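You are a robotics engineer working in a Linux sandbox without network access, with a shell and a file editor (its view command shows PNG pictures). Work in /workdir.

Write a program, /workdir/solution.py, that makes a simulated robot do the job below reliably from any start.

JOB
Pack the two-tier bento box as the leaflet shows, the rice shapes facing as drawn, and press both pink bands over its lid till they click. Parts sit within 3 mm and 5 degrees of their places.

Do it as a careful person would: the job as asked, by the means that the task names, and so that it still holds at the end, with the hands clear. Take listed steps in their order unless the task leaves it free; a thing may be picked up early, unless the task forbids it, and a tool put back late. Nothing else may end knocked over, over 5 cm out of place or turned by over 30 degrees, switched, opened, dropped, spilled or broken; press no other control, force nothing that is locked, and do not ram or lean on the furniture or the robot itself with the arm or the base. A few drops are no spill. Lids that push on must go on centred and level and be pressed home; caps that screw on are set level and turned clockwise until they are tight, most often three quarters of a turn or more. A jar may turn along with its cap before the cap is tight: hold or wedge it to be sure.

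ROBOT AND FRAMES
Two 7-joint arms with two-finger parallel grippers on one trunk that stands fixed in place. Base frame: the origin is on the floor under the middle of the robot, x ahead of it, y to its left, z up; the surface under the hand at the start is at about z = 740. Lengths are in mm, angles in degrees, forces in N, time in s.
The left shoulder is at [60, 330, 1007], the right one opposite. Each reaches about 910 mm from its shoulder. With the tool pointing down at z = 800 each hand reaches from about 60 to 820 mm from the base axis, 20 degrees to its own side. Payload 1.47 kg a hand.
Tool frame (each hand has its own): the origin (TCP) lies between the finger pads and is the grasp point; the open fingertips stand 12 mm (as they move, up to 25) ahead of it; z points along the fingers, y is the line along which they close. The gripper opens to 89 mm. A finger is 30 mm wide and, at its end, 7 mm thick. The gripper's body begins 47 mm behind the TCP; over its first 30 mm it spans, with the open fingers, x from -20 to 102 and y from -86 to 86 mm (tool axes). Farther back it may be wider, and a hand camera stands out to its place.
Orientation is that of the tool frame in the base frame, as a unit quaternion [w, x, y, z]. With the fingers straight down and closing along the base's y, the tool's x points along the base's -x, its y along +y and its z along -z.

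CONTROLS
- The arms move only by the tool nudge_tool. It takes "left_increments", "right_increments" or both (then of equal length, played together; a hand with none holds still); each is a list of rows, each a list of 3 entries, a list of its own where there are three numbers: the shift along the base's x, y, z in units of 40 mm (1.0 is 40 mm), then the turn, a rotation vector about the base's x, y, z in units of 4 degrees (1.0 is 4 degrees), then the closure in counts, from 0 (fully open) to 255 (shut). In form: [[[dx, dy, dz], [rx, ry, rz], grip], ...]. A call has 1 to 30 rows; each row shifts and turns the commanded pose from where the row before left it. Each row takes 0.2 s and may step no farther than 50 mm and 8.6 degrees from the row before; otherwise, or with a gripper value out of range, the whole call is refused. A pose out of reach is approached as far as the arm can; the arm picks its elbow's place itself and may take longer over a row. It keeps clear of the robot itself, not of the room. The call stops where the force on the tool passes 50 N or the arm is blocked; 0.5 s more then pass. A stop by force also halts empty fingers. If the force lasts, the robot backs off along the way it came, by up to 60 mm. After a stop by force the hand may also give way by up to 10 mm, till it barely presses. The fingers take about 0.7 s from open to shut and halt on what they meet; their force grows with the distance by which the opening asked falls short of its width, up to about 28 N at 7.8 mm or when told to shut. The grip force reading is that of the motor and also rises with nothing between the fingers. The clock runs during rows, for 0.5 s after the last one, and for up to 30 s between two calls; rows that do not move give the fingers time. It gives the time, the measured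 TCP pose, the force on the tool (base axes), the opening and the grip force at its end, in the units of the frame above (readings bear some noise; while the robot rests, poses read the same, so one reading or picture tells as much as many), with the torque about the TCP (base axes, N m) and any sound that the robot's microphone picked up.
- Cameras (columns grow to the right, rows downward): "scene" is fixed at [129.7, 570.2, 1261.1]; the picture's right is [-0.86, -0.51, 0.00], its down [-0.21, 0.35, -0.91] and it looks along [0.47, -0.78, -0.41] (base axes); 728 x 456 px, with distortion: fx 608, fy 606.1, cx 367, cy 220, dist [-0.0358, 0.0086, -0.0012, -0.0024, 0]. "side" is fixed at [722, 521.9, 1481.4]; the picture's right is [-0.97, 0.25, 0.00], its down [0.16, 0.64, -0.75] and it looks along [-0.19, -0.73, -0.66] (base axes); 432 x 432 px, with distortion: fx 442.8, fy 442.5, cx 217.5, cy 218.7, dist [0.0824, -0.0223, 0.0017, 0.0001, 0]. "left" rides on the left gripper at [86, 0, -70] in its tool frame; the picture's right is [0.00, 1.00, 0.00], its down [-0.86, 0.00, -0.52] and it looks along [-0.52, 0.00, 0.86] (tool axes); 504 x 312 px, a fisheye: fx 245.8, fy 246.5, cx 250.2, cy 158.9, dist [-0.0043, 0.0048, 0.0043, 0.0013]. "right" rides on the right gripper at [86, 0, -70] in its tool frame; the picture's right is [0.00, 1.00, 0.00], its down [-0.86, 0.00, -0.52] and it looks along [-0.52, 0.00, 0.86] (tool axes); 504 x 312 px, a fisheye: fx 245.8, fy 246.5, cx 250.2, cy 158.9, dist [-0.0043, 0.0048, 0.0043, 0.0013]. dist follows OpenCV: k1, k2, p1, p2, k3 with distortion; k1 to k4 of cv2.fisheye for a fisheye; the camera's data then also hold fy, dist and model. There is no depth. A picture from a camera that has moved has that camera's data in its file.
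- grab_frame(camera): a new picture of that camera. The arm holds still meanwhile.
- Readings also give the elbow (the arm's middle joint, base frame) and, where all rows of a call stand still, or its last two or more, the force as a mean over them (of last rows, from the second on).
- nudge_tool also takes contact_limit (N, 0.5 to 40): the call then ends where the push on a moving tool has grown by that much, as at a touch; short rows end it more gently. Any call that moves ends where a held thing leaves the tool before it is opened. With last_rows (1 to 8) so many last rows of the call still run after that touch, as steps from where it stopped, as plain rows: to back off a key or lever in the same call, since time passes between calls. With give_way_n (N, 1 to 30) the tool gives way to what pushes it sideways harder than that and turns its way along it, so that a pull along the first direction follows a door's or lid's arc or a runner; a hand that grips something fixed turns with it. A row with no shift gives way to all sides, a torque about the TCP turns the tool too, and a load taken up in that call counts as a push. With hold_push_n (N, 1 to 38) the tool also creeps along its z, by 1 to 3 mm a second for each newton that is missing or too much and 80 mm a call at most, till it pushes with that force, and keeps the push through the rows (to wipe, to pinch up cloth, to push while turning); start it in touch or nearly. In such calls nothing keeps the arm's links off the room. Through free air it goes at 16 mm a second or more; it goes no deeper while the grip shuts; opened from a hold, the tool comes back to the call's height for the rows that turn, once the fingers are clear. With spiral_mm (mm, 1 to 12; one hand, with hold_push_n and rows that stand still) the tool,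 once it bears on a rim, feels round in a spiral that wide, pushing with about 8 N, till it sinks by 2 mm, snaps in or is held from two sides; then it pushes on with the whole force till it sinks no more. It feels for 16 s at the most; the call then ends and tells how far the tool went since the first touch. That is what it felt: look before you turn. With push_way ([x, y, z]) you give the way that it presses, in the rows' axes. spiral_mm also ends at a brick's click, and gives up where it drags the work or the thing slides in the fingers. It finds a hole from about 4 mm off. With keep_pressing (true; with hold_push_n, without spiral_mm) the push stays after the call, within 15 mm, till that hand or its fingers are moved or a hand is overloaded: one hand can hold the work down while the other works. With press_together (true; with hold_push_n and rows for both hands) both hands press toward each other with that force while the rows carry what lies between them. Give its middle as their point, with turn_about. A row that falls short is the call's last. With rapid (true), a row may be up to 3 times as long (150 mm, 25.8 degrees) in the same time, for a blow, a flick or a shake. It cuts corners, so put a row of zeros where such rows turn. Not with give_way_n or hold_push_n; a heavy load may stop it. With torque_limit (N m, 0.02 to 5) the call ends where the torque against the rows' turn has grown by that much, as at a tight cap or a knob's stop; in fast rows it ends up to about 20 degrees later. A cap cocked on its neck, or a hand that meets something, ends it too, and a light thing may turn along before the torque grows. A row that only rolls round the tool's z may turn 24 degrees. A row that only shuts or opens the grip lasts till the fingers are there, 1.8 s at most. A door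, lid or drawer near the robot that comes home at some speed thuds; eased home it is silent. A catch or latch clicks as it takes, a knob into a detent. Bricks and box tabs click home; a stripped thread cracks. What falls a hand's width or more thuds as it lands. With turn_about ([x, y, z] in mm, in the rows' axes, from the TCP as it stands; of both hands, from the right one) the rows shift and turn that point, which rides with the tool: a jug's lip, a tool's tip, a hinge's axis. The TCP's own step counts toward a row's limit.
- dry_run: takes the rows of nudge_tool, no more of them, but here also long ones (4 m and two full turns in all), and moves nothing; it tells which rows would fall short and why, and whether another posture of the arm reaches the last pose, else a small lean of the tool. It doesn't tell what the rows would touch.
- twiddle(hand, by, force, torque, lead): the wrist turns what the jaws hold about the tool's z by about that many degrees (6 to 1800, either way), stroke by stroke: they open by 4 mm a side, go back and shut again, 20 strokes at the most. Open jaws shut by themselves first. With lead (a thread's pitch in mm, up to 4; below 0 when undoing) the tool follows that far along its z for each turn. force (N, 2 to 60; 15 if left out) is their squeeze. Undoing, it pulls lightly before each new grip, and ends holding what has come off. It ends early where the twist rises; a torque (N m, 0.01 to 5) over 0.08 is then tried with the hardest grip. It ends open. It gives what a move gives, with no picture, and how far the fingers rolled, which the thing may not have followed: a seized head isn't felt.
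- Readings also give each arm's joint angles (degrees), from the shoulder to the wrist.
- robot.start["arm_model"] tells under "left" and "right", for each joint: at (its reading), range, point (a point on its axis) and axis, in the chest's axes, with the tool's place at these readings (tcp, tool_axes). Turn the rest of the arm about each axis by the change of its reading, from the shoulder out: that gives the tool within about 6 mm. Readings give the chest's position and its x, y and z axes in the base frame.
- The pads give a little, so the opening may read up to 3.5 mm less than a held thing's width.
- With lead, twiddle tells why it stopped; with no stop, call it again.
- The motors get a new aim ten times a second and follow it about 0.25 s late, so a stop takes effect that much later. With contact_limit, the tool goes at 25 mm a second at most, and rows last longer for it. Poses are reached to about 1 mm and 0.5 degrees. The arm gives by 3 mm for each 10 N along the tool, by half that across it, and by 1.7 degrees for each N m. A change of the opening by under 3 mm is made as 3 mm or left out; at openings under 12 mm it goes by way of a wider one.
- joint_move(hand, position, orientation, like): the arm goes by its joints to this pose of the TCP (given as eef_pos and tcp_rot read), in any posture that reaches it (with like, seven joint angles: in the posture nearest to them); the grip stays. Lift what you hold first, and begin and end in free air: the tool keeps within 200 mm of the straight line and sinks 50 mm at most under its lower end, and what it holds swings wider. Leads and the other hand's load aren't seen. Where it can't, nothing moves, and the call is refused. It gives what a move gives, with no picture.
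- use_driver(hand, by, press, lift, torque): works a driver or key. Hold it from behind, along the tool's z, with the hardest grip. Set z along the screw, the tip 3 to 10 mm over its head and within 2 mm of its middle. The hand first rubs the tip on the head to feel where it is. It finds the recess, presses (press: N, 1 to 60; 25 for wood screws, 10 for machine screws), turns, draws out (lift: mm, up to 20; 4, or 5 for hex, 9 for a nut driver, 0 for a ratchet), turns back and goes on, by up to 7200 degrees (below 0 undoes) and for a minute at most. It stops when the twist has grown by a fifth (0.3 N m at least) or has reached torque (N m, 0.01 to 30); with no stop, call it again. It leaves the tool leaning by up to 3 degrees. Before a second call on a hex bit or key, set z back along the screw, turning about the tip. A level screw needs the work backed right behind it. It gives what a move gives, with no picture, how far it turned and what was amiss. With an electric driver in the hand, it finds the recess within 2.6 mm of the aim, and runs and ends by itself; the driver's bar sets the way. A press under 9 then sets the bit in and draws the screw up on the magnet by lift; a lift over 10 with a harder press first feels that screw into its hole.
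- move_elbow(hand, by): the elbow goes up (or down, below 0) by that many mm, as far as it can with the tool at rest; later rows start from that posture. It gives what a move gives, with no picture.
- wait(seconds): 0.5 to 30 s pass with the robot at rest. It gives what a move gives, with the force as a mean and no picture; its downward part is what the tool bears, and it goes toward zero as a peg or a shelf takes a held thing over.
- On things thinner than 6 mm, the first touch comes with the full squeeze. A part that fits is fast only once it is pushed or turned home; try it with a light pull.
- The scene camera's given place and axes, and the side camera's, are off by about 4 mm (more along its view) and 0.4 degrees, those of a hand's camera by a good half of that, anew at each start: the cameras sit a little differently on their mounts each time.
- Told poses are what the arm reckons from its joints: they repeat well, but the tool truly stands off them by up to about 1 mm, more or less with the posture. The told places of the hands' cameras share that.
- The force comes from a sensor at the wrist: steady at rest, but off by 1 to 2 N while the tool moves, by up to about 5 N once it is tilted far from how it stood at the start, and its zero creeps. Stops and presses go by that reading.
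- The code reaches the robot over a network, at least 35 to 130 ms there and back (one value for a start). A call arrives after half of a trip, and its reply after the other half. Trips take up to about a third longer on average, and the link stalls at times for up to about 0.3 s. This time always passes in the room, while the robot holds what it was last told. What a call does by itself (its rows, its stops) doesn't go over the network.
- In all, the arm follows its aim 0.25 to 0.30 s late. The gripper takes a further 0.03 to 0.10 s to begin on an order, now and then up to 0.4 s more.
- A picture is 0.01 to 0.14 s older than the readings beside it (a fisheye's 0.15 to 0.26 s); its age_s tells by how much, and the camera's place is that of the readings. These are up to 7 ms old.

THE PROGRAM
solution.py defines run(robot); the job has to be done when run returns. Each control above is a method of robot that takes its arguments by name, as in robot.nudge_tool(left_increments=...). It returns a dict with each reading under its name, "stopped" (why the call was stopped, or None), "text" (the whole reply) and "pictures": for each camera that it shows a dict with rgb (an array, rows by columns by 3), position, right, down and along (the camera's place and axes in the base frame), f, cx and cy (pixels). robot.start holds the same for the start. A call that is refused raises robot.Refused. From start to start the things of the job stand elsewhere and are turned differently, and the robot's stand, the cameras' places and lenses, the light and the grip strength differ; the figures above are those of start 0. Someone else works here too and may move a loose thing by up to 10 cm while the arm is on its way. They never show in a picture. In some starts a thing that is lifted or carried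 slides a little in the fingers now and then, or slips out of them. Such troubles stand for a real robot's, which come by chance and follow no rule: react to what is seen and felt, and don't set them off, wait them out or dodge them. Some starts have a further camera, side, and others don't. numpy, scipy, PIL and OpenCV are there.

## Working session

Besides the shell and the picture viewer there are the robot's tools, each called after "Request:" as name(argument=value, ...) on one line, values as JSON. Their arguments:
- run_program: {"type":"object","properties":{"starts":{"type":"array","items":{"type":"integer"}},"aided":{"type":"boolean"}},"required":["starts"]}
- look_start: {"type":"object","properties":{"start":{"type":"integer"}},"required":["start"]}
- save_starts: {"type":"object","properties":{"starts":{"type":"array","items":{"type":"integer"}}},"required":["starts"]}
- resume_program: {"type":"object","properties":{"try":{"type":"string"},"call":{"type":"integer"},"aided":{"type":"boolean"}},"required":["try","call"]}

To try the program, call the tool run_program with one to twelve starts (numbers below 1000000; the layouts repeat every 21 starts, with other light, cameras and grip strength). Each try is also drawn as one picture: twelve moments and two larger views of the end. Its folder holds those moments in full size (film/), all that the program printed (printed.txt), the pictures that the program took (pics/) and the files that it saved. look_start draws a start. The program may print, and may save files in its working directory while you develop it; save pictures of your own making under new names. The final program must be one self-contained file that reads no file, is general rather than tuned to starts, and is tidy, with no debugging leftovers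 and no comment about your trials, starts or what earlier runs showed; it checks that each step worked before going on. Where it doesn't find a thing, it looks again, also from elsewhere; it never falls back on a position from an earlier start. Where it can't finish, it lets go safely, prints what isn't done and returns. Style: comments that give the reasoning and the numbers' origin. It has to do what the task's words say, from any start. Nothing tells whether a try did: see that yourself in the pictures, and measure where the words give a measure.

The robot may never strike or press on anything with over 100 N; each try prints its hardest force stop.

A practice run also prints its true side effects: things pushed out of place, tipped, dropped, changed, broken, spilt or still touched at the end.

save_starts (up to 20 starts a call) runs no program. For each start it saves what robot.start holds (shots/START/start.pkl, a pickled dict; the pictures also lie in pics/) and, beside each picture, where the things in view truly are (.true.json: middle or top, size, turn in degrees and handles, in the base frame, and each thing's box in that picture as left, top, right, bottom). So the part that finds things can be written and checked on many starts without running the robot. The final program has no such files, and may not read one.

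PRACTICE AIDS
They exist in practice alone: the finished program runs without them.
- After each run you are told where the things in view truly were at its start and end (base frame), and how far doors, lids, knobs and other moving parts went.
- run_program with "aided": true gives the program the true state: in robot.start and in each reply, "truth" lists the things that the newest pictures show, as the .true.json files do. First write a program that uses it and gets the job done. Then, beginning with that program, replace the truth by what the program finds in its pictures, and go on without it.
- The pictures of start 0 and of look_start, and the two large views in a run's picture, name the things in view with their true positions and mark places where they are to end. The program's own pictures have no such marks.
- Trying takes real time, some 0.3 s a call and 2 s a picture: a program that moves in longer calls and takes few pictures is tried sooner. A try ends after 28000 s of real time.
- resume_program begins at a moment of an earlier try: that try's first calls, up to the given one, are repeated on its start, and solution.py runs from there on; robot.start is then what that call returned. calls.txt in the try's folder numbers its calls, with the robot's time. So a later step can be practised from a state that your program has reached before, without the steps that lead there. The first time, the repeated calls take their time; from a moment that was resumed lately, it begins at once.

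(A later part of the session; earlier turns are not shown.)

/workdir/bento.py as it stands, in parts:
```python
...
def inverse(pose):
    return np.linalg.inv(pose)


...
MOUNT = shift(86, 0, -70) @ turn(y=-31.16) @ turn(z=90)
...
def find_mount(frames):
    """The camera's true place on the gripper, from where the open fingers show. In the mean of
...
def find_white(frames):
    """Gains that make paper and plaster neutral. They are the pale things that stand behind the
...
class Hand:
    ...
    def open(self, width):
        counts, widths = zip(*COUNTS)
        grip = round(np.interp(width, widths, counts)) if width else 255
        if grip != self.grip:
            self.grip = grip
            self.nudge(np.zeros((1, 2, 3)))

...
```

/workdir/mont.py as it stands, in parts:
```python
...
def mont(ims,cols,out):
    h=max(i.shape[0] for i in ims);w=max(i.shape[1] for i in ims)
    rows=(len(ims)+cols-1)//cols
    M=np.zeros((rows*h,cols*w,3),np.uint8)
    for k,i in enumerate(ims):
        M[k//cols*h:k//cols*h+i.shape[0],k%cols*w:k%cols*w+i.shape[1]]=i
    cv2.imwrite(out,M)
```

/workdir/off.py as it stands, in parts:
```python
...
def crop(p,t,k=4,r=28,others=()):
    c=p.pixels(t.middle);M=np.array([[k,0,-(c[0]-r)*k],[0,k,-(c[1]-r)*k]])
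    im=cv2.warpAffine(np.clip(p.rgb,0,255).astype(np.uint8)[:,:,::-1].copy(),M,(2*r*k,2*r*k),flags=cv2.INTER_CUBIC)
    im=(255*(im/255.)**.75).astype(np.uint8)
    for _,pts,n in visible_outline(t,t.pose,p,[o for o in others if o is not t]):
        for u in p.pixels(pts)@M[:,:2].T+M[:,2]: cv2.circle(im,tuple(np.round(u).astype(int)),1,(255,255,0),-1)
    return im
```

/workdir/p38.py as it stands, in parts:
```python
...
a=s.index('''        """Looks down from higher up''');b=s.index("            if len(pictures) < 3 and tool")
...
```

```bash
cd /workdir; cat src/c_camera.py
```

```text
# ------------------------------------------------------------------------------------- pictures

# Colours after white balance, as angle and length of (log R/G, log B/G) and as brightness:
# (hue, its spread, least and most length, least and most brightness), read off the parts.
COLOURS = {
    'red': (-3, 11, .40, 9, 20, 999),
    'tomato': (-8, 9, .60, 9, 50, 999),
    'orange': (-27, 14, .58, 9, 30, 999),
    'brown': (-25, 19, -1, .85, -99, 999),
    'yellow': (-78, 18, .55, 9, 40, 999),
    'green': (-128, 32, .25, 9, 15, 999),
    'blue': (122, 30, .50, 9, 30, 999),
    'slate': (130, 40, .08, .50, 25, 200),
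    'pink': (19, 15, .17, 9, 50, 999),
    'rose': (12, 13, .17, .9, 40, 999),
    'white': (0, 999, -1, .24, 80, 999),
    'rim': (-29, 14, .30, 9, 70, 999),
    # Glare may turn a divider's top white.
    'light': (0, 999, -1, 9, 80, 999),
    # The black lid mirrors the lamps, so it may be of any brightness.
    'lacquer': (0, 999, -1, .11, -99, 999),
    'sauce': (-20, 60, -1, 9, -99, 999),
}
# The camera's nominal place on the gripper; the columns are the picture's right, down and along.
MOUNT = shift(86, 0, -70) @ turn(y=-31.16) @ turn(z=90)
# Edges of one open finger that show against anything (tool frame), and how many points on each.
FINGER_EDGES = [((-10.99, 44.83, 11.74), (9.01, 44.74, 11.63), 20),
                ((-13.92, 44.43, 7.01), (-13.43, 44.20, -17.97), 24),
                ((16.35, 51.18, 9.12), (16.87, 50.85, 1.16), 10),
                ((10.75, 56.38, -7.17), (11.45, 55.89, -19.17), 14),
                ((15.08, 50.00, 11.35), (15.04, 47.80, 11.36), 5)]


def fisheye(lens, points):
    """Pixels of points in the camera's own frame."""
    across = np.maximum(np.hypot(points[..., 0], points[..., 1]), 1e-9)
    angle = np.arctan2(across, points[..., 2])
    square, k = angle * angle, lens['dist']
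    scale = angle * (1 + square * (k[0] + square * (k[1] + square * (k[2] + square * k[3])))) / across
    return np.stack([lens['f'] * scale * points[..., 0] + lens['cx'],
                     lens['fy'] * scale * points[..., 1] + lens['cy']], -1)


def sample(image, pixels):
    pixels = pixels.astype(np.float32)
    return cv2.remap(image, pixels[..., 0], pixels[..., 1], cv2.INTER_LINEAR)


def surroundings(image):
    """The median of the 100 px round each pixel, for values up to 255."""
    return cv2.resize(cv2.medianBlur(np.minimum(image[::4, ::4], 255).astype(np.uint8), 25), image.shape[::-1])


def peak(rows, index):
    """Where the parabola through each row's entry and its two neighbours peaks."""
    index = np.clip(index, 1, rows.shape[1] - 2)
    a, b, c = (rows[np.arange(len(rows)), index + i] for i in (-1, 0, 1))
    return index + np.clip((a - c) / (2 * np.minimum(a - 2 * b + c, -1e-6)), -1, 1)


def find_mount(frames):
    """The camera's true place on the gripper, from where the open fingers show. In the mean of
    many frames the room blurs away and the dark fingers stay sharp."""
    greys = np.array([frame['rgb'].mean(2) for frame in frames], np.float32)
    edges = [(np.linspace(a, b, n) * (1, s, 1), s) for s in (-1, 1) for a, b, n in FINGER_EDGES]
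    points = np.vstack([p for p, _ in edges])
    along = np.vstack([np.gradient(p, axis=0) for p, _ in edges])
    middles = np.vstack([np.tile((5, 47 * s, -5), (len(p), 1)) for p, s in edges])

    def mount(error):
        return MOUNT @ shift(*error[:3]) @ turn(*-error[3:])

    def pixels(error, which=points):
        return fisheye(frames[0], carry(inverse(mount(error)), which))

    def outward(error):
        normal = unit(pixels(error, points + along) - pixels(error))[:, ::-1] * (-1, 1)
        return normal * np.sign(((pixels(error) - pixels(error, middles)) * normal).sum(1))[:, None]

    # Single edges may be mistaken for those of dark things behind them. So all likely shifts are tried
    # first with the fingers as a whole, against the brightest that each pixel has shown.
    shifts = np.mgrid[-9:9.1:.5, -9:9.1:.5, -13:13.1].reshape(3, -1).T
    at, normal = fisheye(frames[0], carry(inverse(MOUNT), points) - shifts[:, None]), outward(np.zeros(6))
    outside, inside = (ndimage.map_coordinates(greys.max(0), (at + by * normal).T[::-1], order=1) for by in (2, -2))
    error = np.r_[shifts[np.minimum((outside + 8) / (inside + 8), 2).sum(0).argmax()], 0, 0, 0]
    for reach in (3, 2, 2):
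        at, normal = pixels(error), outward(error)
        steps = np.arange(-reach - 1, reach + 1.1, .25)
        line = at[:, None] + normal[:, None] * steps[:, None]
        profile = ndimage.map_coordinates(greys.mean(0), [line[..., 1], line[..., 0]])
        rise = profile[:, 6:] - profile[:, :-6]
        seen = at + normal * (steps[3] + .25 * peak(rise, rise.argmax(1)))[:, None]
        # Mounts are off by about 2.5 mm and 0.25 degrees; edges are good to 0.6 px.
        error = least_squares(lambda e: np.r_[((pixels(e) - seen) * normal).sum(1),
                                              .6 * e[:3] / 2.5, .6 * e[3:] / .25],
                              error, loss='soft_l1', f_scale=.5).x
    return mount(error)


def find_white(frames):
    """Gains that make paper and plaster neutral. They are the pale things that stand behind the
    parts; glare on the wood would mislead."""
    behind = np.mgrid[900:1400:15, -700:600:15, TABLE:TABLE + 1].reshape(3, -1).T
    pale = []
    for frame in frames:
        pixels = fisheye(frame, carry(inverse(frame['tool'] @ MOUNT), behind))
        inside = (np.abs(pixels - (250, 100)) < (215, 92)).all(1)
        pale.append(frame['rgb'][tuple(pixels[inside, ::-1].astype(int).T)] + 1.0)
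    pale = np.vstack(pale)
    pale = pale[(pale.min(1) > .7 * pale.max(1)) & (pale.max(1) < 250) & (pale.min(1) > 100)]
    return np.median(pale.mean(1, keepdims=True) / pale, 0) if len(pale) > 30 else np.ones(3)


class View:
    """What a hand's camera has before it, with the tool at a pose and the jaws at an opening."""

    def __init__(self, lens, tool, opening, mount):
        self.lens, self.tool = lens, tool
        self.eye, self.to_camera = (tool @ mount)[:3, 3], inverse(tool @ mount)
        # The lens lights a circle of 265 px; the fingers and the gripper's body hide the rest.
        self.clear = np.zeros(lens['rgb'].shape[:2], np.uint8)
        cv2.circle(self.clear, (round(lens['cx']), round(lens['cy'])), 255, 1, -1)
        self.clear[:2] = self.clear[292:] = self.clear[:, :3] = self.clear[:, -3:] = 0
        for box in box_corners(hand_boxes(round(opening))[:8]):
            self.paint(self.clear, carry(tool, box), 0, 2)

    def pixels(self, points):
        return fisheye(self.lens, carry(self.to_camera, points))

    def outline(self, corners, step):
        """Points a step apart on a convex piece's outline, with their outward normals."""
        rays = corners - self.eye
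        ahead = unit(unit(rays).mean(0))
        right = unit(np.cross(ahead, (.31, .89, .33)))
        flat = rays @ np.array([right, np.cross(ahead, right)]).T / np.maximum(rays @ ahead, 1)[:, None]
        loop = corners[cv2.convexHull(flat.astype(np.float32), returnPoints=False)[:, 0]]
        sides = np.roll(loop, -1, 0) - loop
        # Lengths as they show: a side that runs along the ray gets no points.
        lengths = np.linalg.norm(np.cross(sides, unit(loop - self.eye)), axis=1) + 1e-9
        ends = np.cumsum(lengths)
        at = np.arange(min(step, ends[-1]) / 2, ends[-1], step)
        side = np.searchsorted(ends, at)
        points = loop[side] + sides[side] * (1 - (ends[side] - at) / lengths[side])[:, None]
        return points, unit(np.cross(sides[side], points - self.eye))

    def paint(self, mask, corners, value, grow):
        points, _ = self.outline(corners, 3)
        if carry(self.to_camera, points)[:, 2].max() > 0:
            polygon = [np.round(self.pixels(points)).astype(np.int32)]
            cv2.fillPoly(mask, polygon, value)
            cv2.polylines(mask, polygon, True, value, 2 * grow)

    def shows(self, points):
        pixels = np.round(self.pixels(points)).astype(int)
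        rows, columns = self.clear.shape
        return self.clear[np.clip(pixels[..., 1], 0, rows - 1), np.clip(pixels[..., 0], 0, columns - 1)] > 0


class Picture(View):
    """A hand camera's frame, to which the tool's pose and opening of that moment were added."""

    def __init__(self, frame, mount, white):
        super().__init__(frame, frame['tool'], frame['opening'], mount)
        self.rgb = (frame['rgb'] * white).astype(np.float32)
        smooth = cv2.GaussianBlur(self.rgb, (0, 0), .7)
        logs = np.log(smooth + 8)
        a, b = logs[..., 0] - logs[..., 1], logs[..., 2] - logs[..., 1]
        self.hue, self.vivid, self.bright = np.degrees(np.arctan2(b, a)), np.hypot(a, b), smooth.max(2)
        self.shares = {}

    def unlike_wood(self, brown):
        """The meatball has the wood's hue, but it is speckled, and by 0.1 to 0.3 more vivid than
        the wood round it, which stays under 0.4."""
        vivid = np.where(brown, np.minimum(self.vivid, .4), 0)
        around = np.maximum(surroundings(255 * vivid) / 255, np.median(vivid[brown]) if brown.any() else 0)
        grey = np.log(self.rgb.sum(2) + 24)
        speckle = np.abs(cv2.GaussianBlur(grey, (0, 0), 1) - cv2.GaussianBlur(grey, (0, 0), 2.5))
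        speckle = cv2.GaussianBlur(np.minimum(speckle, .08), (0, 0), 1.5)
        return np.sqrt(ramp(cv2.GaussianBlur(self.vivid, (0, 0), 1) - around, 0, .15) * ramp(speckle, .005, .04))

    def share(self, colour):
        """How much each pixel is of that colour, 0 to 1."""
        if colour not in self.shares:
            hue, spread, dull, vivid, dark, bright = COLOURS[colour]
            if colour in ('tomato', 'orange'):
                # Where they are brightly lit, these turn toward yellow.
                glow = 10 * ramp(self.bright, 140, 200)
                hue, spread = hue - glow, spread + glow
            share = ramp(np.abs(wrap(self.hue - hue)), 1.3 * spread, .7 * spread)
            share *= ramp(self.vivid, dull - .05, dull + .05) * ramp(self.vivid, vivid + .05, vivid - .05)
            share *= ramp(self.bright, dark - 12, dark + 12) * ramp(self.bright, bright + 12, bright - 12)
            if colour == 'brown':
                share *= self.unlike_wood(share > .5)
            if colour == 'sauce':
                # It shows at most 0.7 of the brightness of what it stands on.
                share *= ramp(self.bright / (surroundings(self.bright) + 1.0), .92, .72)
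            if colour == 'white':
                # Glare makes the wood and the tray pale too, but seldom quite as pale.
                share *= ramp(self.vivid, .35, .07) * (1 - self.share('slate') * ramp(self.bright, 175, 145))
            self.shares[colour] = share.astype(np.float32)
        return self.shares[colour]


def hidden(points, eye, things, grow=.5):
    """Which points have one of the things between them and the eye."""
    result = np.zeros(len(points), bool)
    for thing in things:
        to_thing = inverse(thing.pose)
        start = carry(to_thing, points)[:, None]
        way = carry(to_thing, eye) - start
        way = np.where(np.abs(way) < 1e-6, 1e-6, way)
        low = (thing.shape.bounds[:, 0] - grow - start) / way
        high = (thing.shape.bounds[:, 1] + grow - start) / way
        enter, leave = np.minimum(low, high).max(2), np.maximum(low, high).min(2)
        result |= ((np.maximum(enter, .01) < leave) & (enter < 1)).any(1)
    return result


# ------------------------------------------------------------------------------------- fitting

# How far a fit may stray from its start: x, y, z, then the turns about them.
STANDING = np.array([30, 30, .02, .02, .02, 60])
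ROUGH = np.array([30, 30, 2, .02, .02, 60])
FREE = np.array([30, 30, 10, 25, 25, 60])
NEARLY_STANDING = np.array([30, 30, .7, .02, .02, 60])
# How far edges are looked for in each round of a fit, in px.
NARROW, WIDE = (6, 4, 2.5, 2, 2), (8, 5, 3, 2, 2)
# Brightness counts half as much as colour, since shadows and glare make edges too.
EDGE_WEIGHTS = (np.eye(3) - .5 / 3).astype(np.float32)
# Where a stronger edge lies close by (a highlight on the box's black rim, the other side of a
# cup's rim or of a divider's top), only this change of red, green and blue counts.
EDGE_CHANGES = {'red': (-1, .5, .5), 'rim': (-.5, -1, 0), 'light': (.5, -1.2, 0)}


def visible_outline(thing, pose, picture, others):
    """For each colour the points of a thing's outline that a picture shows, with normals."""
    # Dividers have no play in their slots, and so help to measure their holder.
    for slot in (step.place for step in thing.contents if step.kind == 'divider'):
        yield from visible_outline(Thing('divider top', None), pose @ shift(*slot), picture, others)
    others = [other for other in others if other is not thing]
    pieces = [(colour, carry(pose, piece)) for colour, piece in thing.shape.looks]
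    step = np.clip(thing.shape.radius / 12, 2, 8)
    outlines = [picture.outline(piece, step) for _, piece in pieces]
    depths = [np.linalg.norm(piece.mean(0) - picture.eye) for _, piece in pieces]
    for i, ((colour, _), (points, normals)) in enumerate(zip(pieces, outlines)):
        keep = picture.shows(points + 2 * normals) & picture.shows(points)
        if not keep.any():
            continue
        keep &= ~hidden(points, picture.eye, others)
        probes = picture.pixels(points + normals)
        for j, (loop, _) in enumerate(outlines):
            # A piece in front of another colour keeps its outline there.
            if j != i and (pieces[j][0] == colour or depths[j] < depths[i]):
                polygon = picture.pixels(loop).astype(np.float32)
                keep &= [cv2.pointPolygonTest(polygon, tuple(p), False) < 0 for p in probes.tolist()]
        if keep.any():
            yield colour, points[keep], normals[keep]


def find_edges(picture, colour, points, normals, reach):
    """Looks across an outline, up to reach px, for the step from a colour to anything else.
    Returns the offsets in px, px per mm, and from 0 to 1: how sharp each step is, how well its
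    colours fit, and the colour's step at the outline itself."""
    at = picture.pixels(points)
    across = picture.pixels(points + normals) - at
    scale = np.linalg.norm(across, axis=1)
    steps = np.arange(-reach - 6, reach + 6.1, .5)
    line = at[:, None] + unit(across)[:, None] * steps[:, None]
    rise = ndimage.gaussian_filter1d(sample(picture.rgb, line), 1.4, axis=1, order=1)
    if colour in EDGE_CHANGES:
        rise = np.maximum(rise @ EDGE_CHANGES[colour], 0)
    else:
        rise = np.linalg.norm(rise @ EDGE_WEIGHTS, axis=2)
    rise, steps = 2 * rise[:, 12:-12], steps[12:-12]
    share = ndimage.uniform_filter1d(sample(picture.share(colour), line), 5, axis=1)
    # Colours are compared 2 px to either side; the meatball's speckle takes 5 px to fade.
    apart = 10 if colour == 'brown' else 4
    inside, outside = (share[:, 12 + way:12 + way + len(steps)] for way in (-4, apart))
    contrast = .15 + .25 * inside + .6 * np.maximum(inside - outside, 0)
    crest = rise >= ndimage.maximum_filter1d(rise, 3, axis=1)
    crest[:, [0, -1]] = False
    merit = crest * np.sqrt(rise) * contrast * np.exp(-.5 * (steps / reach) ** 2)
    best, rows = merit.argmax(1), np.arange(len(at))
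    return (steps[0] + .5 * peak(rise, best), scale, crest[rows, best] * ramp(rise[rows, best], 1, 9),
            contrast[rows, best], (inside - outside)[:, len(steps) // 2])


class Fit:
    """edges: the share of the outline that lies on an edge of the thing's colour. weakest: the
    same for the sides that fit worst; a box that was moved lengthwise still has its long sides on
    edges. contrast: how much more of the colour shows just inside the outline than just outside.
    outlined: the share on any sharp edge, which stays under 0.3 by chance and still tells where
    glare washes the colour out. strain: how far the pictures disagree, in units of their errors.
    count: how many points of the outline were in view."""

    def __init__(self, pose, edges=0.0, weakest=0.0, contrast=0.0, outlined=0.0, strain=0.0, count=0):
        self.pose, self.edges, self.weakest, self.outlined = pose, edges, weakest, outlined
        self.merit = max(contrast * edges ** .5, .6 * (outlined - .28), 0) / (1 + strain ** 2 / 10)
        self.all_round, self.support = weakest > .45 * edges, self.merit * count


def fit(thing, start, pictures, others, freedom, reaches=NARROW, anchor=None):
    """Moves a pose until the thing's outlines lie on edges. The arm's told pose errs by about
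    0.5 mm and 0.3 degrees, so the thing may show a little aside in each picture. It may not in
    the anchor picture: the pose then holds for the tool as it stood for that one."""
    # A cup is modelled as solid, but a ball shows in it.
    harmless = ('leaflets', 'tray') + ('cup',) * (thing.kind in BALLS)
    others = [o for o in others if o.kind not in harmless and distance(o.pose, start) < o.shape.radius + 220]
    slack = [.01 if p is anchor else .5 + .005 * np.linalg.norm(p.eye - start[:3, 3]) for p in pictures]
    prior = np.diag(np.r_[freedom, np.repeat(slack, 3)] ** -2.0)
    pose, moved = start, np.zeros(len(prior))
    for reach in reaches:
        middle, rows = carry(pose, thing.shape.middle), []
        for i, picture in enumerate(pictures):
            aside = slice(6 + 3 * i, 9 + 3 * i)
            for colour, points, normals in visible_outline(thing, shift(*moved[aside]) @ pose, picture, others):
                offset, scale, sharp, apt, contrast = find_edges(picture, colour, points, normals, reach)
                slope = np.zeros((len(points), len(moved)))
                slope[:, :3] = slope[:, aside] = normals
                slope[:, 3:6] = np.radians(np.cross(points - middle, normals))
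                rows.append(np.c_[offset, sharp, apt, contrast, scale, slope * scale[:, None]])
        if not rows:
            return Fit(pose)
        rows = np.vstack(rows)
        (offset, sharp, apt, contrast, scale), slope, step = rows.T[:5], rows[:, 5:], np.zeros(len(moved))
        for spread in np.array([1, .6, .35, .25]) * reach:
            # Neighbouring points share their errors, so each counts as good to 2 px only.
            weight = sharp * apt / (1 + ((offset - slope @ step) / spread) ** 2) / 4
            step = np.linalg.solve(slope.T * weight @ slope + prior, slope.T * weight @ offset - prior @ moved)
        moved += step
        pose = shift(*step[:3]) @ about(middle, turn(*step[3:6])) @ pose
    if not thing.shape.repeat:
        pose = pose @ turn(z=-yaw_of(inverse(start) @ pose))
    on_edge = sharp * np.exp(-.5 * ((offset - slope @ step) / np.maximum(.7, .5 * scale)) ** 2)
    facing = (unit(slope[:, :2]) @ turn(z=yaw_of(pose))[:2, :2]) ** 4
    weakest = (apt * on_edge @ facing / (facing.sum(0) + 1)).min()
    strain = np.linalg.norm(moved[6:] / np.repeat(slack, 3)) / len(pictures) ** .5
    contrast, outlined = np.sum([contrast, on_edge], 1) / (len(rows) + 10)
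    return Fit(pose, (apt * on_edge).mean(), weakest, contrast, outlined, strain, len(rows))


def shades(picture, points):
    """Brightness at points, on a log scale. The food's patterns are clearest in green."""
    return np.log(sample(picture.rgb, picture.pixels(points))[..., 1] + 8)


def mottle(picture, pose, finest, coarsest):
    """How much the brightness varies, over lengths in a range, on a disc of 9 mm round a pose."""
    grid = np.stack(np.mgrid[-9:9.1:.5, -9:9.1:.5, :1], -1)[:, :, 0]
    sharp, blurred = (cv2.GaussianBlur(shades(picture, carry(pose, grid)), (0, 0), 2 * length)
                      for length in (finest, coarsest))
    return (sharp - blurred)[np.linalg.norm(grid, axis=2) < 9].std()


def roughness(picture, pose):
    """Fine mottle against coarse mottle, which does not hang on the light."""
    return mottle(picture, pose, .2, .6) / mottle(picture, pose, 1.2, 3)


def rings(picture, pose):
    """How much more the brightness changes outward from a pose than round it."""
    radii, angles = np.mgrid[3:11:.5, 0:2 * np.pi:.1]
    outward = np.stack([np.cos(angles), np.sin(angles), 0 * angles], -1)
    across, along = (np.subtract(*(shades(picture, carry(pose, radii[..., None] * outward + step * way))
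                                   for step in (.6, -.6))).std() for way in (outward, np.cross(UP, outward)))
    return across / along


def ball_in_cup(thing, cup, picture):
    """The pose of a ball in the cup at a pose, seen from above, or None. The cup's floor is 4 mm
    thick, and the ball has 4 mm of play. The two are of much the same colour, but an empty cup is
    plain (a mottle of up to 0.1, a ball's 0.2 and more), and the ball's edge mirrors the cup's rim as
    a thin bright ring. The meatball is lumpy, so each fifth of that ring may lie up to 0.8 mm
    farther in or out."""
    middle = cup @ shift(z=4 + 13)
    if mottle(picture, middle, .4, 5) < .145:
        return None
    angles, centres = np.radians(np.arange(0, 360, 6)), np.mgrid[-4:4.1:.25, -4:4.1:.25, :1].reshape(3, -1).T
    circle, centres = np.c_[np.cos(angles), np.sin(angles), 0 * angles], centres[np.linalg.norm(centres, axis=1) <= 4]
    circles = np.array([shades(picture, carry(middle, centres[:, None] + radius * circle))
                        for radius in thing.shape.radius + np.linspace(-2, 2, 11)])
    ridge = sum(np.clip(circles[3:-3] - beside, -.3, .3) for beside in (circles[:-6], circles[6:]))
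    arcs = ndimage.uniform_filter1d(ridge, len(angles) // 5, mode='wrap')
    return cup @ shift(*centres[arcs.max(0).mean(1).argmax()] + 4 * UP)


def uncertainty(thing, view, others):
    """By how many mm a fit of a standing thing may err in a view. Points are good to 1.5 px each,
    but the thing's height and all its edges may also be off together, by 0.7 mm."""
    known = np.diag(np.array([4, 4, .7, 4, .7]) ** -2.0)
    for _, points, normals in visible_outline(thing, thing.pose, view, others):
        lever = np.cross(points - thing.middle, normals)[:, 2] / 70
        scale = view.lens['f'] / np.linalg.norm(points - view.eye, axis=1) / 1.5
        rows = np.c_[normals, lever, np.ones(len(points))] * scale[:, None]
        known = known + rows.T @ rows
    return np.sqrt(np.diag(inverse(known))[[0, 1, 3]].sum())
```

```bash
cd /workdir; cat mont.py mkres.py; ls runs/075_start1005/pics | tail -100 | grep png | tr '\n' ' '; cat runs/075_start1005/pics/$(ls runs/075_start1005/pics | tail -2 | head -1); ls runs/075_start1002/pics | tail -60 | grep png | tr '\n' ' '
```

```text
import sys,cv2,numpy as np
def mont(ims,cols,out):
    h=max(i.shape[0] for i in ims);w=max(i.shape[1] for i in ims)
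    rows=(len(ims)+cols-1)//cols
    M=np.zeros((rows*h,cols*w,3),np.uint8)
    for k,i in enumerate(ims):
        M[k//cols*h:k//cols*h+i.shape[0],k%cols*w:k%cols*w+i.shape[1]]=i
    cv2.imwrite(out,M)
# mkres.py RUN_START pic nsteps body.py -> solution.py that restores the job at that picture and runs body(job)
import sys,pickle,numpy as np
run,st=sys.argv[1].split('_');n=int(sys.argv[2]);k=int(sys.argv[3])
Fs=pickle.load(open(f'runs/{run}_start{st}/frames.pkl','rb'));F=[f for f in Fs if f['n']==n][0];last={f['side']:f for f in Fs}
D=dict(things=[(a,p.tolist()) for a,p in F['things']],wall=float(F['wall']),left=float(F['left']),mount={s:f['mount'].tolist() for s,f in last.items()},white={s:f['white'].tolist() for s,f in last.items()},side=F['side'],k=k,lens={s:{a:np.array(f[a]).tolist() for a in('f','fy','cx','cy','dist')} for s,f in last.items()})
open('solution.py','w').write(open('bento.py').read()+open('src/z_dev.py').read()+f'''
_D={D!r}
'''+open(sys.argv[4]).read()+'''
def _run(robot):
    robot.start=dict(robot.wait(seconds=.5),pictures={s:dict(l,rgb=np.zeros((312,504,3))) for s,l in _D['lens'].items()})
    j=Job(robot);W=j.world;W.things=[Thing(a,np.array(p)) for a,p in _D['things']];W.wall,W.left,W.floor=_D['wall'],_D['left'],TABLE;W.sill.pose=shift(y=W.wall)
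    for h in j.hands:
        h.mount,h.white=np.array(_D['mount'][h.side]),np.array(_D['white'][h.side]);c,w=zip(*COUNTS);h.grip=round(np.interp(h.opening,w,c))
        if h.side==_D['side']: j.hand=h
    j.stack=W.of('box')
    for s in STEPS[:_D['k']]:
        t=min((t for t in j.loose() if t.kind==s.kind),key=lambda t:distance(t.pose,j.place_of(s)));p=t.pose;j.note_packed(s,t);t.pose=p
    body(j)
''')
821_right.png 824_right.png 828_right.png 833_right.png 837_right.png 840_right.png 844_right.png 847_right.png 850_right.png 854_right.png 857_right.png 860_right.png 864_right.png 867_right.png 871_right.png 875_right.png 879_right.png 883_right.png 886_right.png 889_right.png 894_right.png 897_right.png 901_right.png 904_right.png 908_right.png 912_right.png 916_right.png 919_right.png 923_right.png 926_right.png 929_right.png 934_right.png 937_right.png 940_right.png 944_right.png 947_right.png 951_right.png 955_right.png 959_right.png 962_right.png 965_right.png 968_right.png 973_right.png 976_right.png 980_right.png 983_right.png 988_right.png 992_right.png 996_right.png 999_right.png {"position": [337.4, -327.9, 1027.9], "right": [-0.8643, 0.5031, 0.0005], "down": [0.4517, 0.7756, 0.4409], "along": [0.2215, 0.3812, -0.8976], "f": 245.8, "cx": 250.2, "cy": 158.9, "fy": 246.5, "dist": [-0.0043, 0.0048, 0.0043, 0.0013], "model": "fisheye", "age_s": 0.182}819_right.png 826_right.png 832_right.png 835_right.png 839_right.png 843_right.png 848_right.png 852_right.png 855_right.png 877_right.png 881_right.png 885_right.png 897_right.png 901_right.png 904_right.png 907_right.png 910_right.png 913_right.png 916_right.png 919_right.png 923_right.png 926_right.png 931_right.png 943_right.png 953_right.png 959_left.png 966_right.png 970_right.png 975_right.png 997_right.png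 
```

```bash
cd /workdir; cat > cl.py <<'E'
# helpers for clean runs
import glob,json,os,re,cv2,numpy as np
from bento import *
from mont import mont
def load(run):
    fs=sorted(glob.glob(f'runs/{run}/pics/*.json'),key=lambda f:int(os.path.basename(f).split('_')[0]))
    out=[]
    for f in fs:
        n,side=os.path.basename(f)[:-5].split('_')
        if side not in('left','right') or int(n)==0: continue
        d=json.load(open(f));C=np.eye(4);C[:3,:3]=np.array([d['right'],d['down'],d['along']]).T;C[:3,3]=d['position']
        d.update(n=int(n),side=side,tool=C@inverse(MOUNT),opening=88.8,file=f[:-5]+'.png');out.append(d)
    return out
def rgb(d):
    if 'rgb' not in d: d['rgb']=cv2.imread(d['file'])[...,::-1].copy()
    return d
def cal(F):
    r={}
    for s,k in(('left',4),('right',8)):
        fr=[rgb(d) for d in F if d['side']==s][:k];r[s]=(find_mount(fr),find_white(fr))
    return r
def show(F,ns,cols,sc=1,out='v/a.png',crop=None):
    ims=[]
    for d in F:
        if d['n'] in ns:
            im=cv2.imread(d['file'])
            if crop: im=im[crop[1]:crop[3],crop[0]:crop[2]]
            im=cv2.resize(im,None,fx=sc,fy=sc,interpolation=cv2.INTER_AREA if sc<1 else cv2.INTER_CUBIC);cv2.putText(im,f"{d['n']}{d['side'][0]}",(3,14),0,.5,(0,255,255),1);ims.append(im)
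    mont(ims,cols,out)
E
OMP_NUM_THREADS=1 python -c "
from cl import *
F=load('075_start1005')
for d in F[95:175]: print(d['n'],d['side'][0],d['tool'][:3,3].round().astype(int),end=' | ')
print()
F=load('075_start1002')
for d in F[-95:]: print(d['n'],d['side'][0],d['tool'][:3,3].round().astype(int),end=' | ')
"
```

```text
656 l [337 -28 860] | 660 l [285   1 870] | 666 r [ 599 -436  837] | 671 r [ 598 -397  819] | 677 r [ 598 -447  830] | 702 r [ 369 -251  838] | 705 r [ 379 -271  837] | 709 r [ 379 -257  836] | 724 r [321  20 889] | 733 r [353   0 871] | 736 r [ 376 -255  951] | 741 r [ 428 -285  944] | 744 r [ 440 -149  912] | 748 r [ 380 -253  951] | 752 r [ 378 -259  951] | 755 r [ 486 -318  912] | 759 r [ 381 -255  951] | 763 r [ 316 -149  911] | 767 r [ 377 -259  951] | 770 r [460  -2 918] | 774 r [417 170 865] | 777 r [638 121 865] | 780 r [547 -20 865] | 785 r [ 430 -288  865] | 788 r [ 430 -222  917] | 792 r [ 464 -215  865] | 796 r [ 630 -236  917] | 800 r [ 735 -163  865] | 803 r [ 684 -214  865] | 806 r [ 794 -326  865] | 809 r [ 623 -392  914] | 814 r [286  41 872] | 817 r [ 378 -258  951] | 821 r [ 407 -207  943] | 824 r [ 486 -317  912] | 828 r [ 381 -255  951] | 833 r [ 317 -150  911] | 837 r [ 377 -259  951] | 840 r [ 377 -259  951] | 844 r [ 407 -206  943] | 847 r [ 486 -318  911] | 850 r [481   4 917] | 854 r [417 170 865] | 857 r [637 121 865] | 860 r [547 -19 865] | 864 r [ 430 -287  865] | 867 r [ 431 -222  917] | 871 r [ 464 -215  866] | 875 r [ 629 -237  917] | 879 r [ 736 -163  866] | 883 r [ 684 -215  866] | 886 r [ 794 -326  865] | 889 r [ 623 -392  914] | 894 r [288  40 871] | 897 r [ 379 -259  952] | 901 r [ 407 -206  943] | 904 r [ 486 -317  911] | 908 r [ 381 -255  951] | 912 r [ 317 -150  911] | 916 r [ 377 -259  951] | 919 r [ 377 -259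  951] | 923 r [ 407 -206  943] | 926 r [ 486 -318  911] | 929 r [481   4 917] | 934 r [418 170 865] | 937 r [637 120 866] | 940 r [548 -20 866] | 944 r [ 430 -287  865] | 947 r [ 430 -222  918] | 951 r [ 464 -215  865] | 955 r [ 629 -237  918] | 959 r [ 736 -164  865] | 962 r [ 684 -215  865] | 965 r [ 794 -324  865] | 968 r [ 622 -391  913] | 973 r [287  40 871] | 976 r [ 378 -258  952] | 980 r [ 407 -206  943] | 983 r [ 486 -318  911] | 988 r [ 381 -255  951] | 
966 r [ 714 -352  794] | 970 r [ 757 -327  842] | 975 r [ 779 -313  839] | 997 r [ 374 -277  839] | 1000 r [ 375 -258  839] | 1004 r [ 380 -268  833] | 1018 r [341 -34 913] | 1029 r [260 -70 868] | 1033 r [ 281 -145  868] | 1038 r [ 718 -379  796] | 1042 r [ 759 -403  844] | 1046 r [ 784 -417  844] | 1070 r [ 374 -237  841] | 1073 r [ 374 -259  841] | 1078 r [ 380 -248  841] | 1090 r [ 310 -104  892] | 1100 r [ 341 -139  874] | 1105 l [290 -56 860] | 1109 l [355 -83 874] | 1123 r [ 349 -153  860] | 1126 r [327 -96 958] | 1137 r [376   7 860] | 1141 r [321 -47 861] | 1144 r [279   9 875] | 1148 r [306 -38 860] | 1152 r [ 321 -100  861] | 1155 r [307 -93 861] | 1158 r [ 321 -102  868] | 1161 r [ 279 -144  868] | 1165 r [ 737 -251  867] | 1172 l [737 -40 866] | 1179 r [ 714 -146  899] | 1183 r [ 756 -219  899] | 1187 r [ 791 -148  842] | 1204 r [259 -47 896] | 1214 r [253 -19 991] | 1224 r [ 542 -134  911] | 1229 r [451 -78 858] | 1235 r [ 538 -126  915] | 1253 r [425  -2 951] | 1256 r [394 -54 943] | 1260 r [361 103 911] | 1263 r [ 477 -112  872] | 1266 r [ 490 -119  872] | 1269 r [ 457 -161  862] | 1272 r [ 506 -161  862] | 1276 r [518 -78 830] | 1306 r [ 381 -267  858] | 1310 r [ 388 -372  911] | 1314 r [ 381 -367  915] | 1328 r [ 302   10 1002] | 1337 r [246  11 933] | 1356 r [309   8 921] | 1359 r [301  20 921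] | 1363 r [329  13 923] | 1375 r [ 329   11 1001] | 1380 r [ 261  -44 1059] | 1386 r [ 300  -86 1059] | 1394 r [ 301   -6 1059] | 1402 r [ 329   10 1002] | 1406 r [ 262  -45 1059] | 1412 r [ 300  -85 1059] | 1420 r [ 302   -7 1059] | 1428 r [ 329   10 1001] | 1432 r [ 261  -45 1059] | 1438 r [ 300  -85 1059] | 1446 r [ 301   -6 1059] | 1455 r [ 330   10 1001] | 1459 r [ 263  -45 1059] | 1465 r [ 301  -84 1059] | 1473 r [ 301   -8 1059] | 1481 r [ 329   10 1001] | 1485 r [ 261  -45 1059] | 1491 r [ 300  -85 1059] | 1499 r [ 302   -7 1059] | 1507 r [ 329   10 1001] | 1511 r [ 262  -45 1059] | 1517 r [ 300  -84 1059] | 1525 r [ 302   -7 1059] | 1534 r [ 330   10 1001] | 1538 r [ 262  -45 1059] | 1544 r [ 300  -84 1059] | 1552 r [ 302   -7 1059] | 1560 r [ 329   11 1001] | 1564 r [ 262  -45 1059] | 1570 r [ 300  -85 1059] | 1578 r [ 302   -7 1059] | 1586 r [ 329   10 1001] | 1590 r [ 262  -45 1059] | 1596 r [ 301  -85 1059] | 1604 r [ 301   -7 1059] | 1612 r [ 329   10 1001] | 1617 r [ 262  -44 1059] | 1623 r [ 300  -85 1059] | 1631 r [ 303   -7 1059] | 
```

View /workdir/runs/075_start1002/film.png

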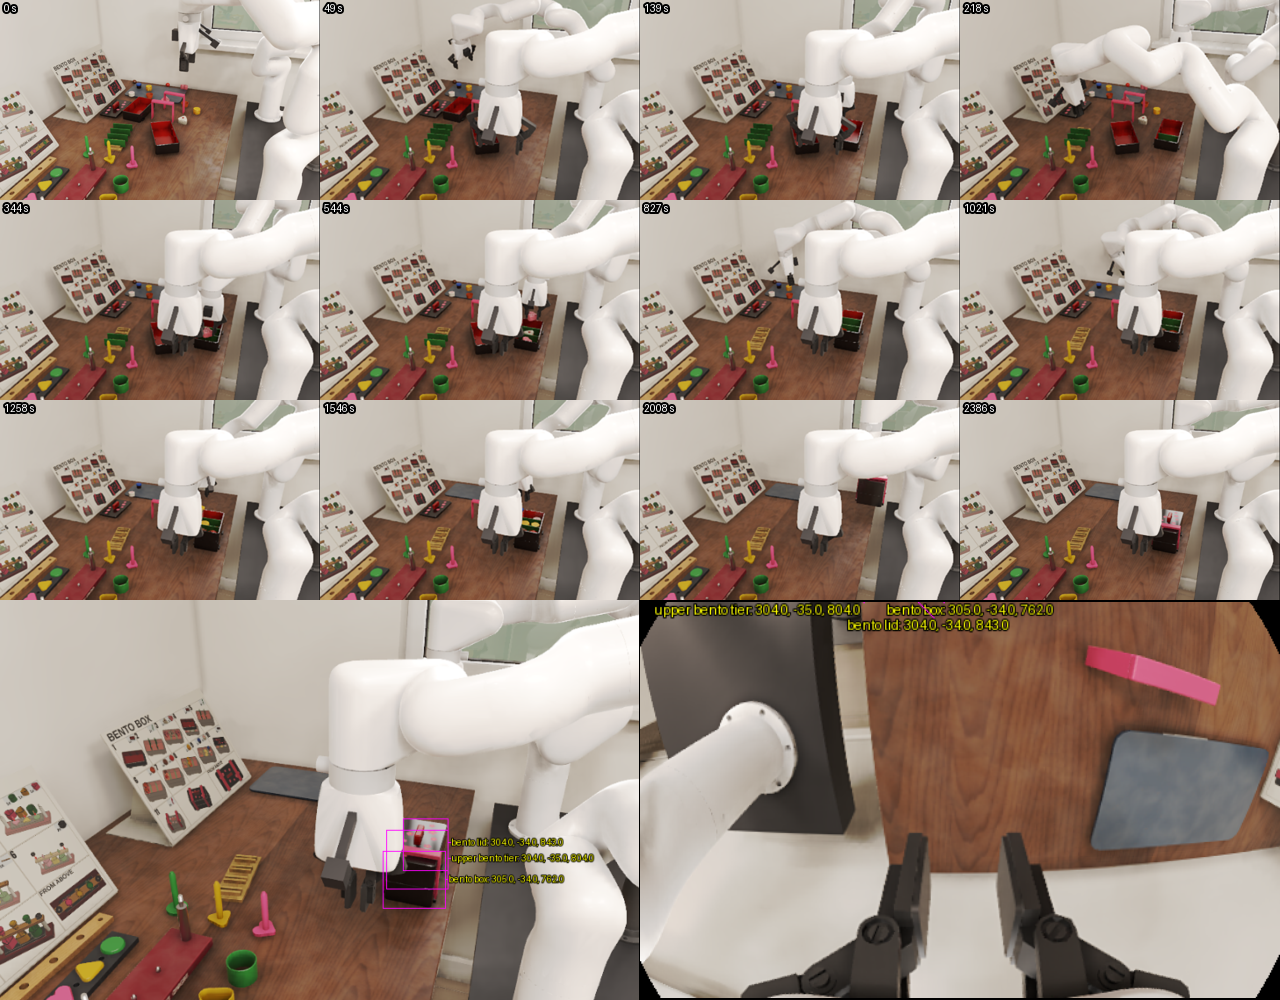

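```bash
cd /workdir; OMP_NUM_THREADS=1 python -c "
from cl import *
F=load('075_start1002')
show(F,[1161,1204,1214,1224,1235,1253,1276,1306,1314,1328,1337,1356,1359,1363,1375,1380,1386,1394],3,.85,'v/a.png')
F=load('075_start1005')
show(F,[656,660,724,733,814,894],2,1.4,'v/b.png')
"; sed -n 1195,1380p runs/075_start1002/calls.txt | awk '{printf "%s:%s %s | ",$1,$2,substr($4,1,5)}'
```

```text
1195:1824.9 grab_ | 1196:1839.3 joint | 1197:1840.5 wait | 1198:1840.7 grab_ | 1199:1843.7 joint | 1200:1844.8 wait | 1201:1845.0 grab_ | 1202:1849.8 joint | 1203:1851.0 wait | 1204:1851.1 grab_ | 1205:1852.9 joint | 1206:1854.1 wait | 1207:1854.2 grab_ | 1208:1860.1 nudge | 1209:1861.6 joint | 1210:1862.7 wait | 1211:1862.9 grab_ | 1212:1864.2 nudge | 1213:1865.9 nudge | 1214:1867.2 nudge | 1215:1868.3 wait | 1216:1869.6 nudge | 1217:1871.1 nudge | 1218:1875.0 nudge | 1219:1876.0 joint | 1220:1878.7 nudge | 1221:1879.9 joint | 1222:1882.6 nudge | 1223:1883.9 joint | 1224:1886.0 nudge | 1225:1887.1 joint | 1226:1889.2 nudge | 1227:1890.4 joint | 1228:1892.8 nudge | 1229:1893.7 joint | 1230:1895.6 nudge | 1231:1896.5 joint | 1232:1898.8 nudge | 1233:1899.8 nudge | 1234:1901.0 wait | 1235:1902.9 nudge | 1236:1904.3 nudge | 1237:1905.5 nudge | 1238:1907.3 joint | 1239:1908.4 wait | 1240:1908.6 grab_ | 1241:1911.9 joint | 1242:1913.2 joint | 1243:1914.4 wait | 1244:1914.5 grab_ | 1245:1917.1 nudge | 1246:1919.4 joint | 1247:1920.6 wait | 1248:1920.8 grab_ | 1249:1921.9 nudge | 1250:1923.8 nudge | 1251:1925.1 nudge | 1252:1926.3 wait | 1253:1927.5 nudge | 1254:1929.1 nudge | 1255:1932.0 nudge | 1256:1933.0 joint | 1257:1936.3 nudge | 1258:1937.7 joint | 1259:1941.3 nudge | 1260:1942.6 joint | 1261:1943.7 wait | 1262:1943.9 grab_ | 1263:1945.1 nudge | 1264:1946.3 wait | 1265:1947.2 nudge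 | 1266:1948.5 nudge | 1267:1949.6 wait | 1268:1950.5 nudge | 1269:1952.2 joint | 1270:1953.3 wait | 1271:1953.5 grab_ | 1272:1954.8 nudge | 1273:1956.3 joint | 1274:1960.3 nudge | 1275:1961.1 nudge | 1276:1962.0 nudge | 1277:1962.9 nudge | 1278:1963.8 nudge | 1279:1964.6 nudge | 1280:1965.6 nudge | 1281:1966.5 nudge | 1282:1967.3 nudge | 1283:1968.2 nudge | 1284:1969.1 nudge | 1285:1970.0 nudge | 1286:1971.9 nudge | 1287:1973.2 nudge | 1288:1974.5 joint | 1289:1975.7 wait | 1290:1975.9 grab_ | 1291:1978.9 joint | 1292:1980.0 wait | 1293:1980.2 grab_ | 1294:1985.5 nudge | 1295:1988.0 joint | 1296:1989.1 wait | 1297:1989.2 grab_ | 1298:1990.4 nudge | 1299:1992.3 nudge | 1300:1993.6 nudge | 1301:1994.7 wait | 1302:1996.0 nudge | 1303:1997.7 nudge | 1304:1998.8 wait | 1305:2001.3 nudge | 1306:2002.5 nudge | 1307:2003.7 joint | 1308:2004.8 wait | 1309:2005.0 grab_ | 1310:2007.8 nudge | 1311:2009.0 joint | 1312:2010.1 wait | 1313:2010.2 grab_ | 1314:2012.8 nudge | 1315:2013.9 joint | 1316:2016.2 nudge | 1317:2017.3 joint | 1318:2018.4 wait | 1319:2018.6 grab_ | 1320:2021.8 nudge | 1321:2023.0 joint | 1322:2025.8 nudge | 1323:2027.1 joint | 1324:2030.0 nudge | 1325:2031.0 joint | 1326:2032.1 wait | 1327:2032.3 grab_ | 1328:2033.9 wait | 1329:2034.8 nudge | 1330:2037.2 nudge | 1331:2038.1 joint | 1332:2040.4 nudge | 1333:2041.3 joint | 1334:2042.5 wait | 1335:2042.6 grab_ | 1336:2045.3 nudge | 1337:2046.2 joint | 1338:2047.4 wait | 1339:2047.5 grab_ | 1340:2049.9 nudge | 1341:2051.0 joint | 1342:2053.3 nudge | 1343:2054.4 joint | 1344:2055.5 wait | 1345:2055.7 grab_ | 1346:2058.5 nudge | 1347:2059.9 joint | 1348:2062.5 nudge | 1349:2063.8 joint | 1350:2066.5 nudge | 1351:2067.6 joint | 1352:2068.7 wait | 1353:2068.9 grab_ | 1354:2070.6 wait | 1355:2071.5 nudge | 1356:2073.9 nudge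 | 1357:2074.8 joint | 1358:2077.1 nudge | 1359:2078.1 joint | 1360:2079.2 wait | 1361:2079.3 grab_ | 1362:2082.2 nudge | 1363:2083.3 joint | 1364:2084.4 wait | 1365:2084.6 grab_ | 1366:2087.2 nudge | 1367:2088.4 joint | 1368:2090.7 nudge | 1369:2091.8 joint | 1370:2093.0 wait | 1371:2093.1 grab_ | 1372:2096.1 nudge | 1373:2097.2 joint | 1374:2100.2 nudge | 1375:2101.2 joint | 1376:2103.9 nudge | 1377:2104.9 joint | 1378:2106.1 wait | 1379:2106.2 grab_ | 1380:2107.9 wait | 
```

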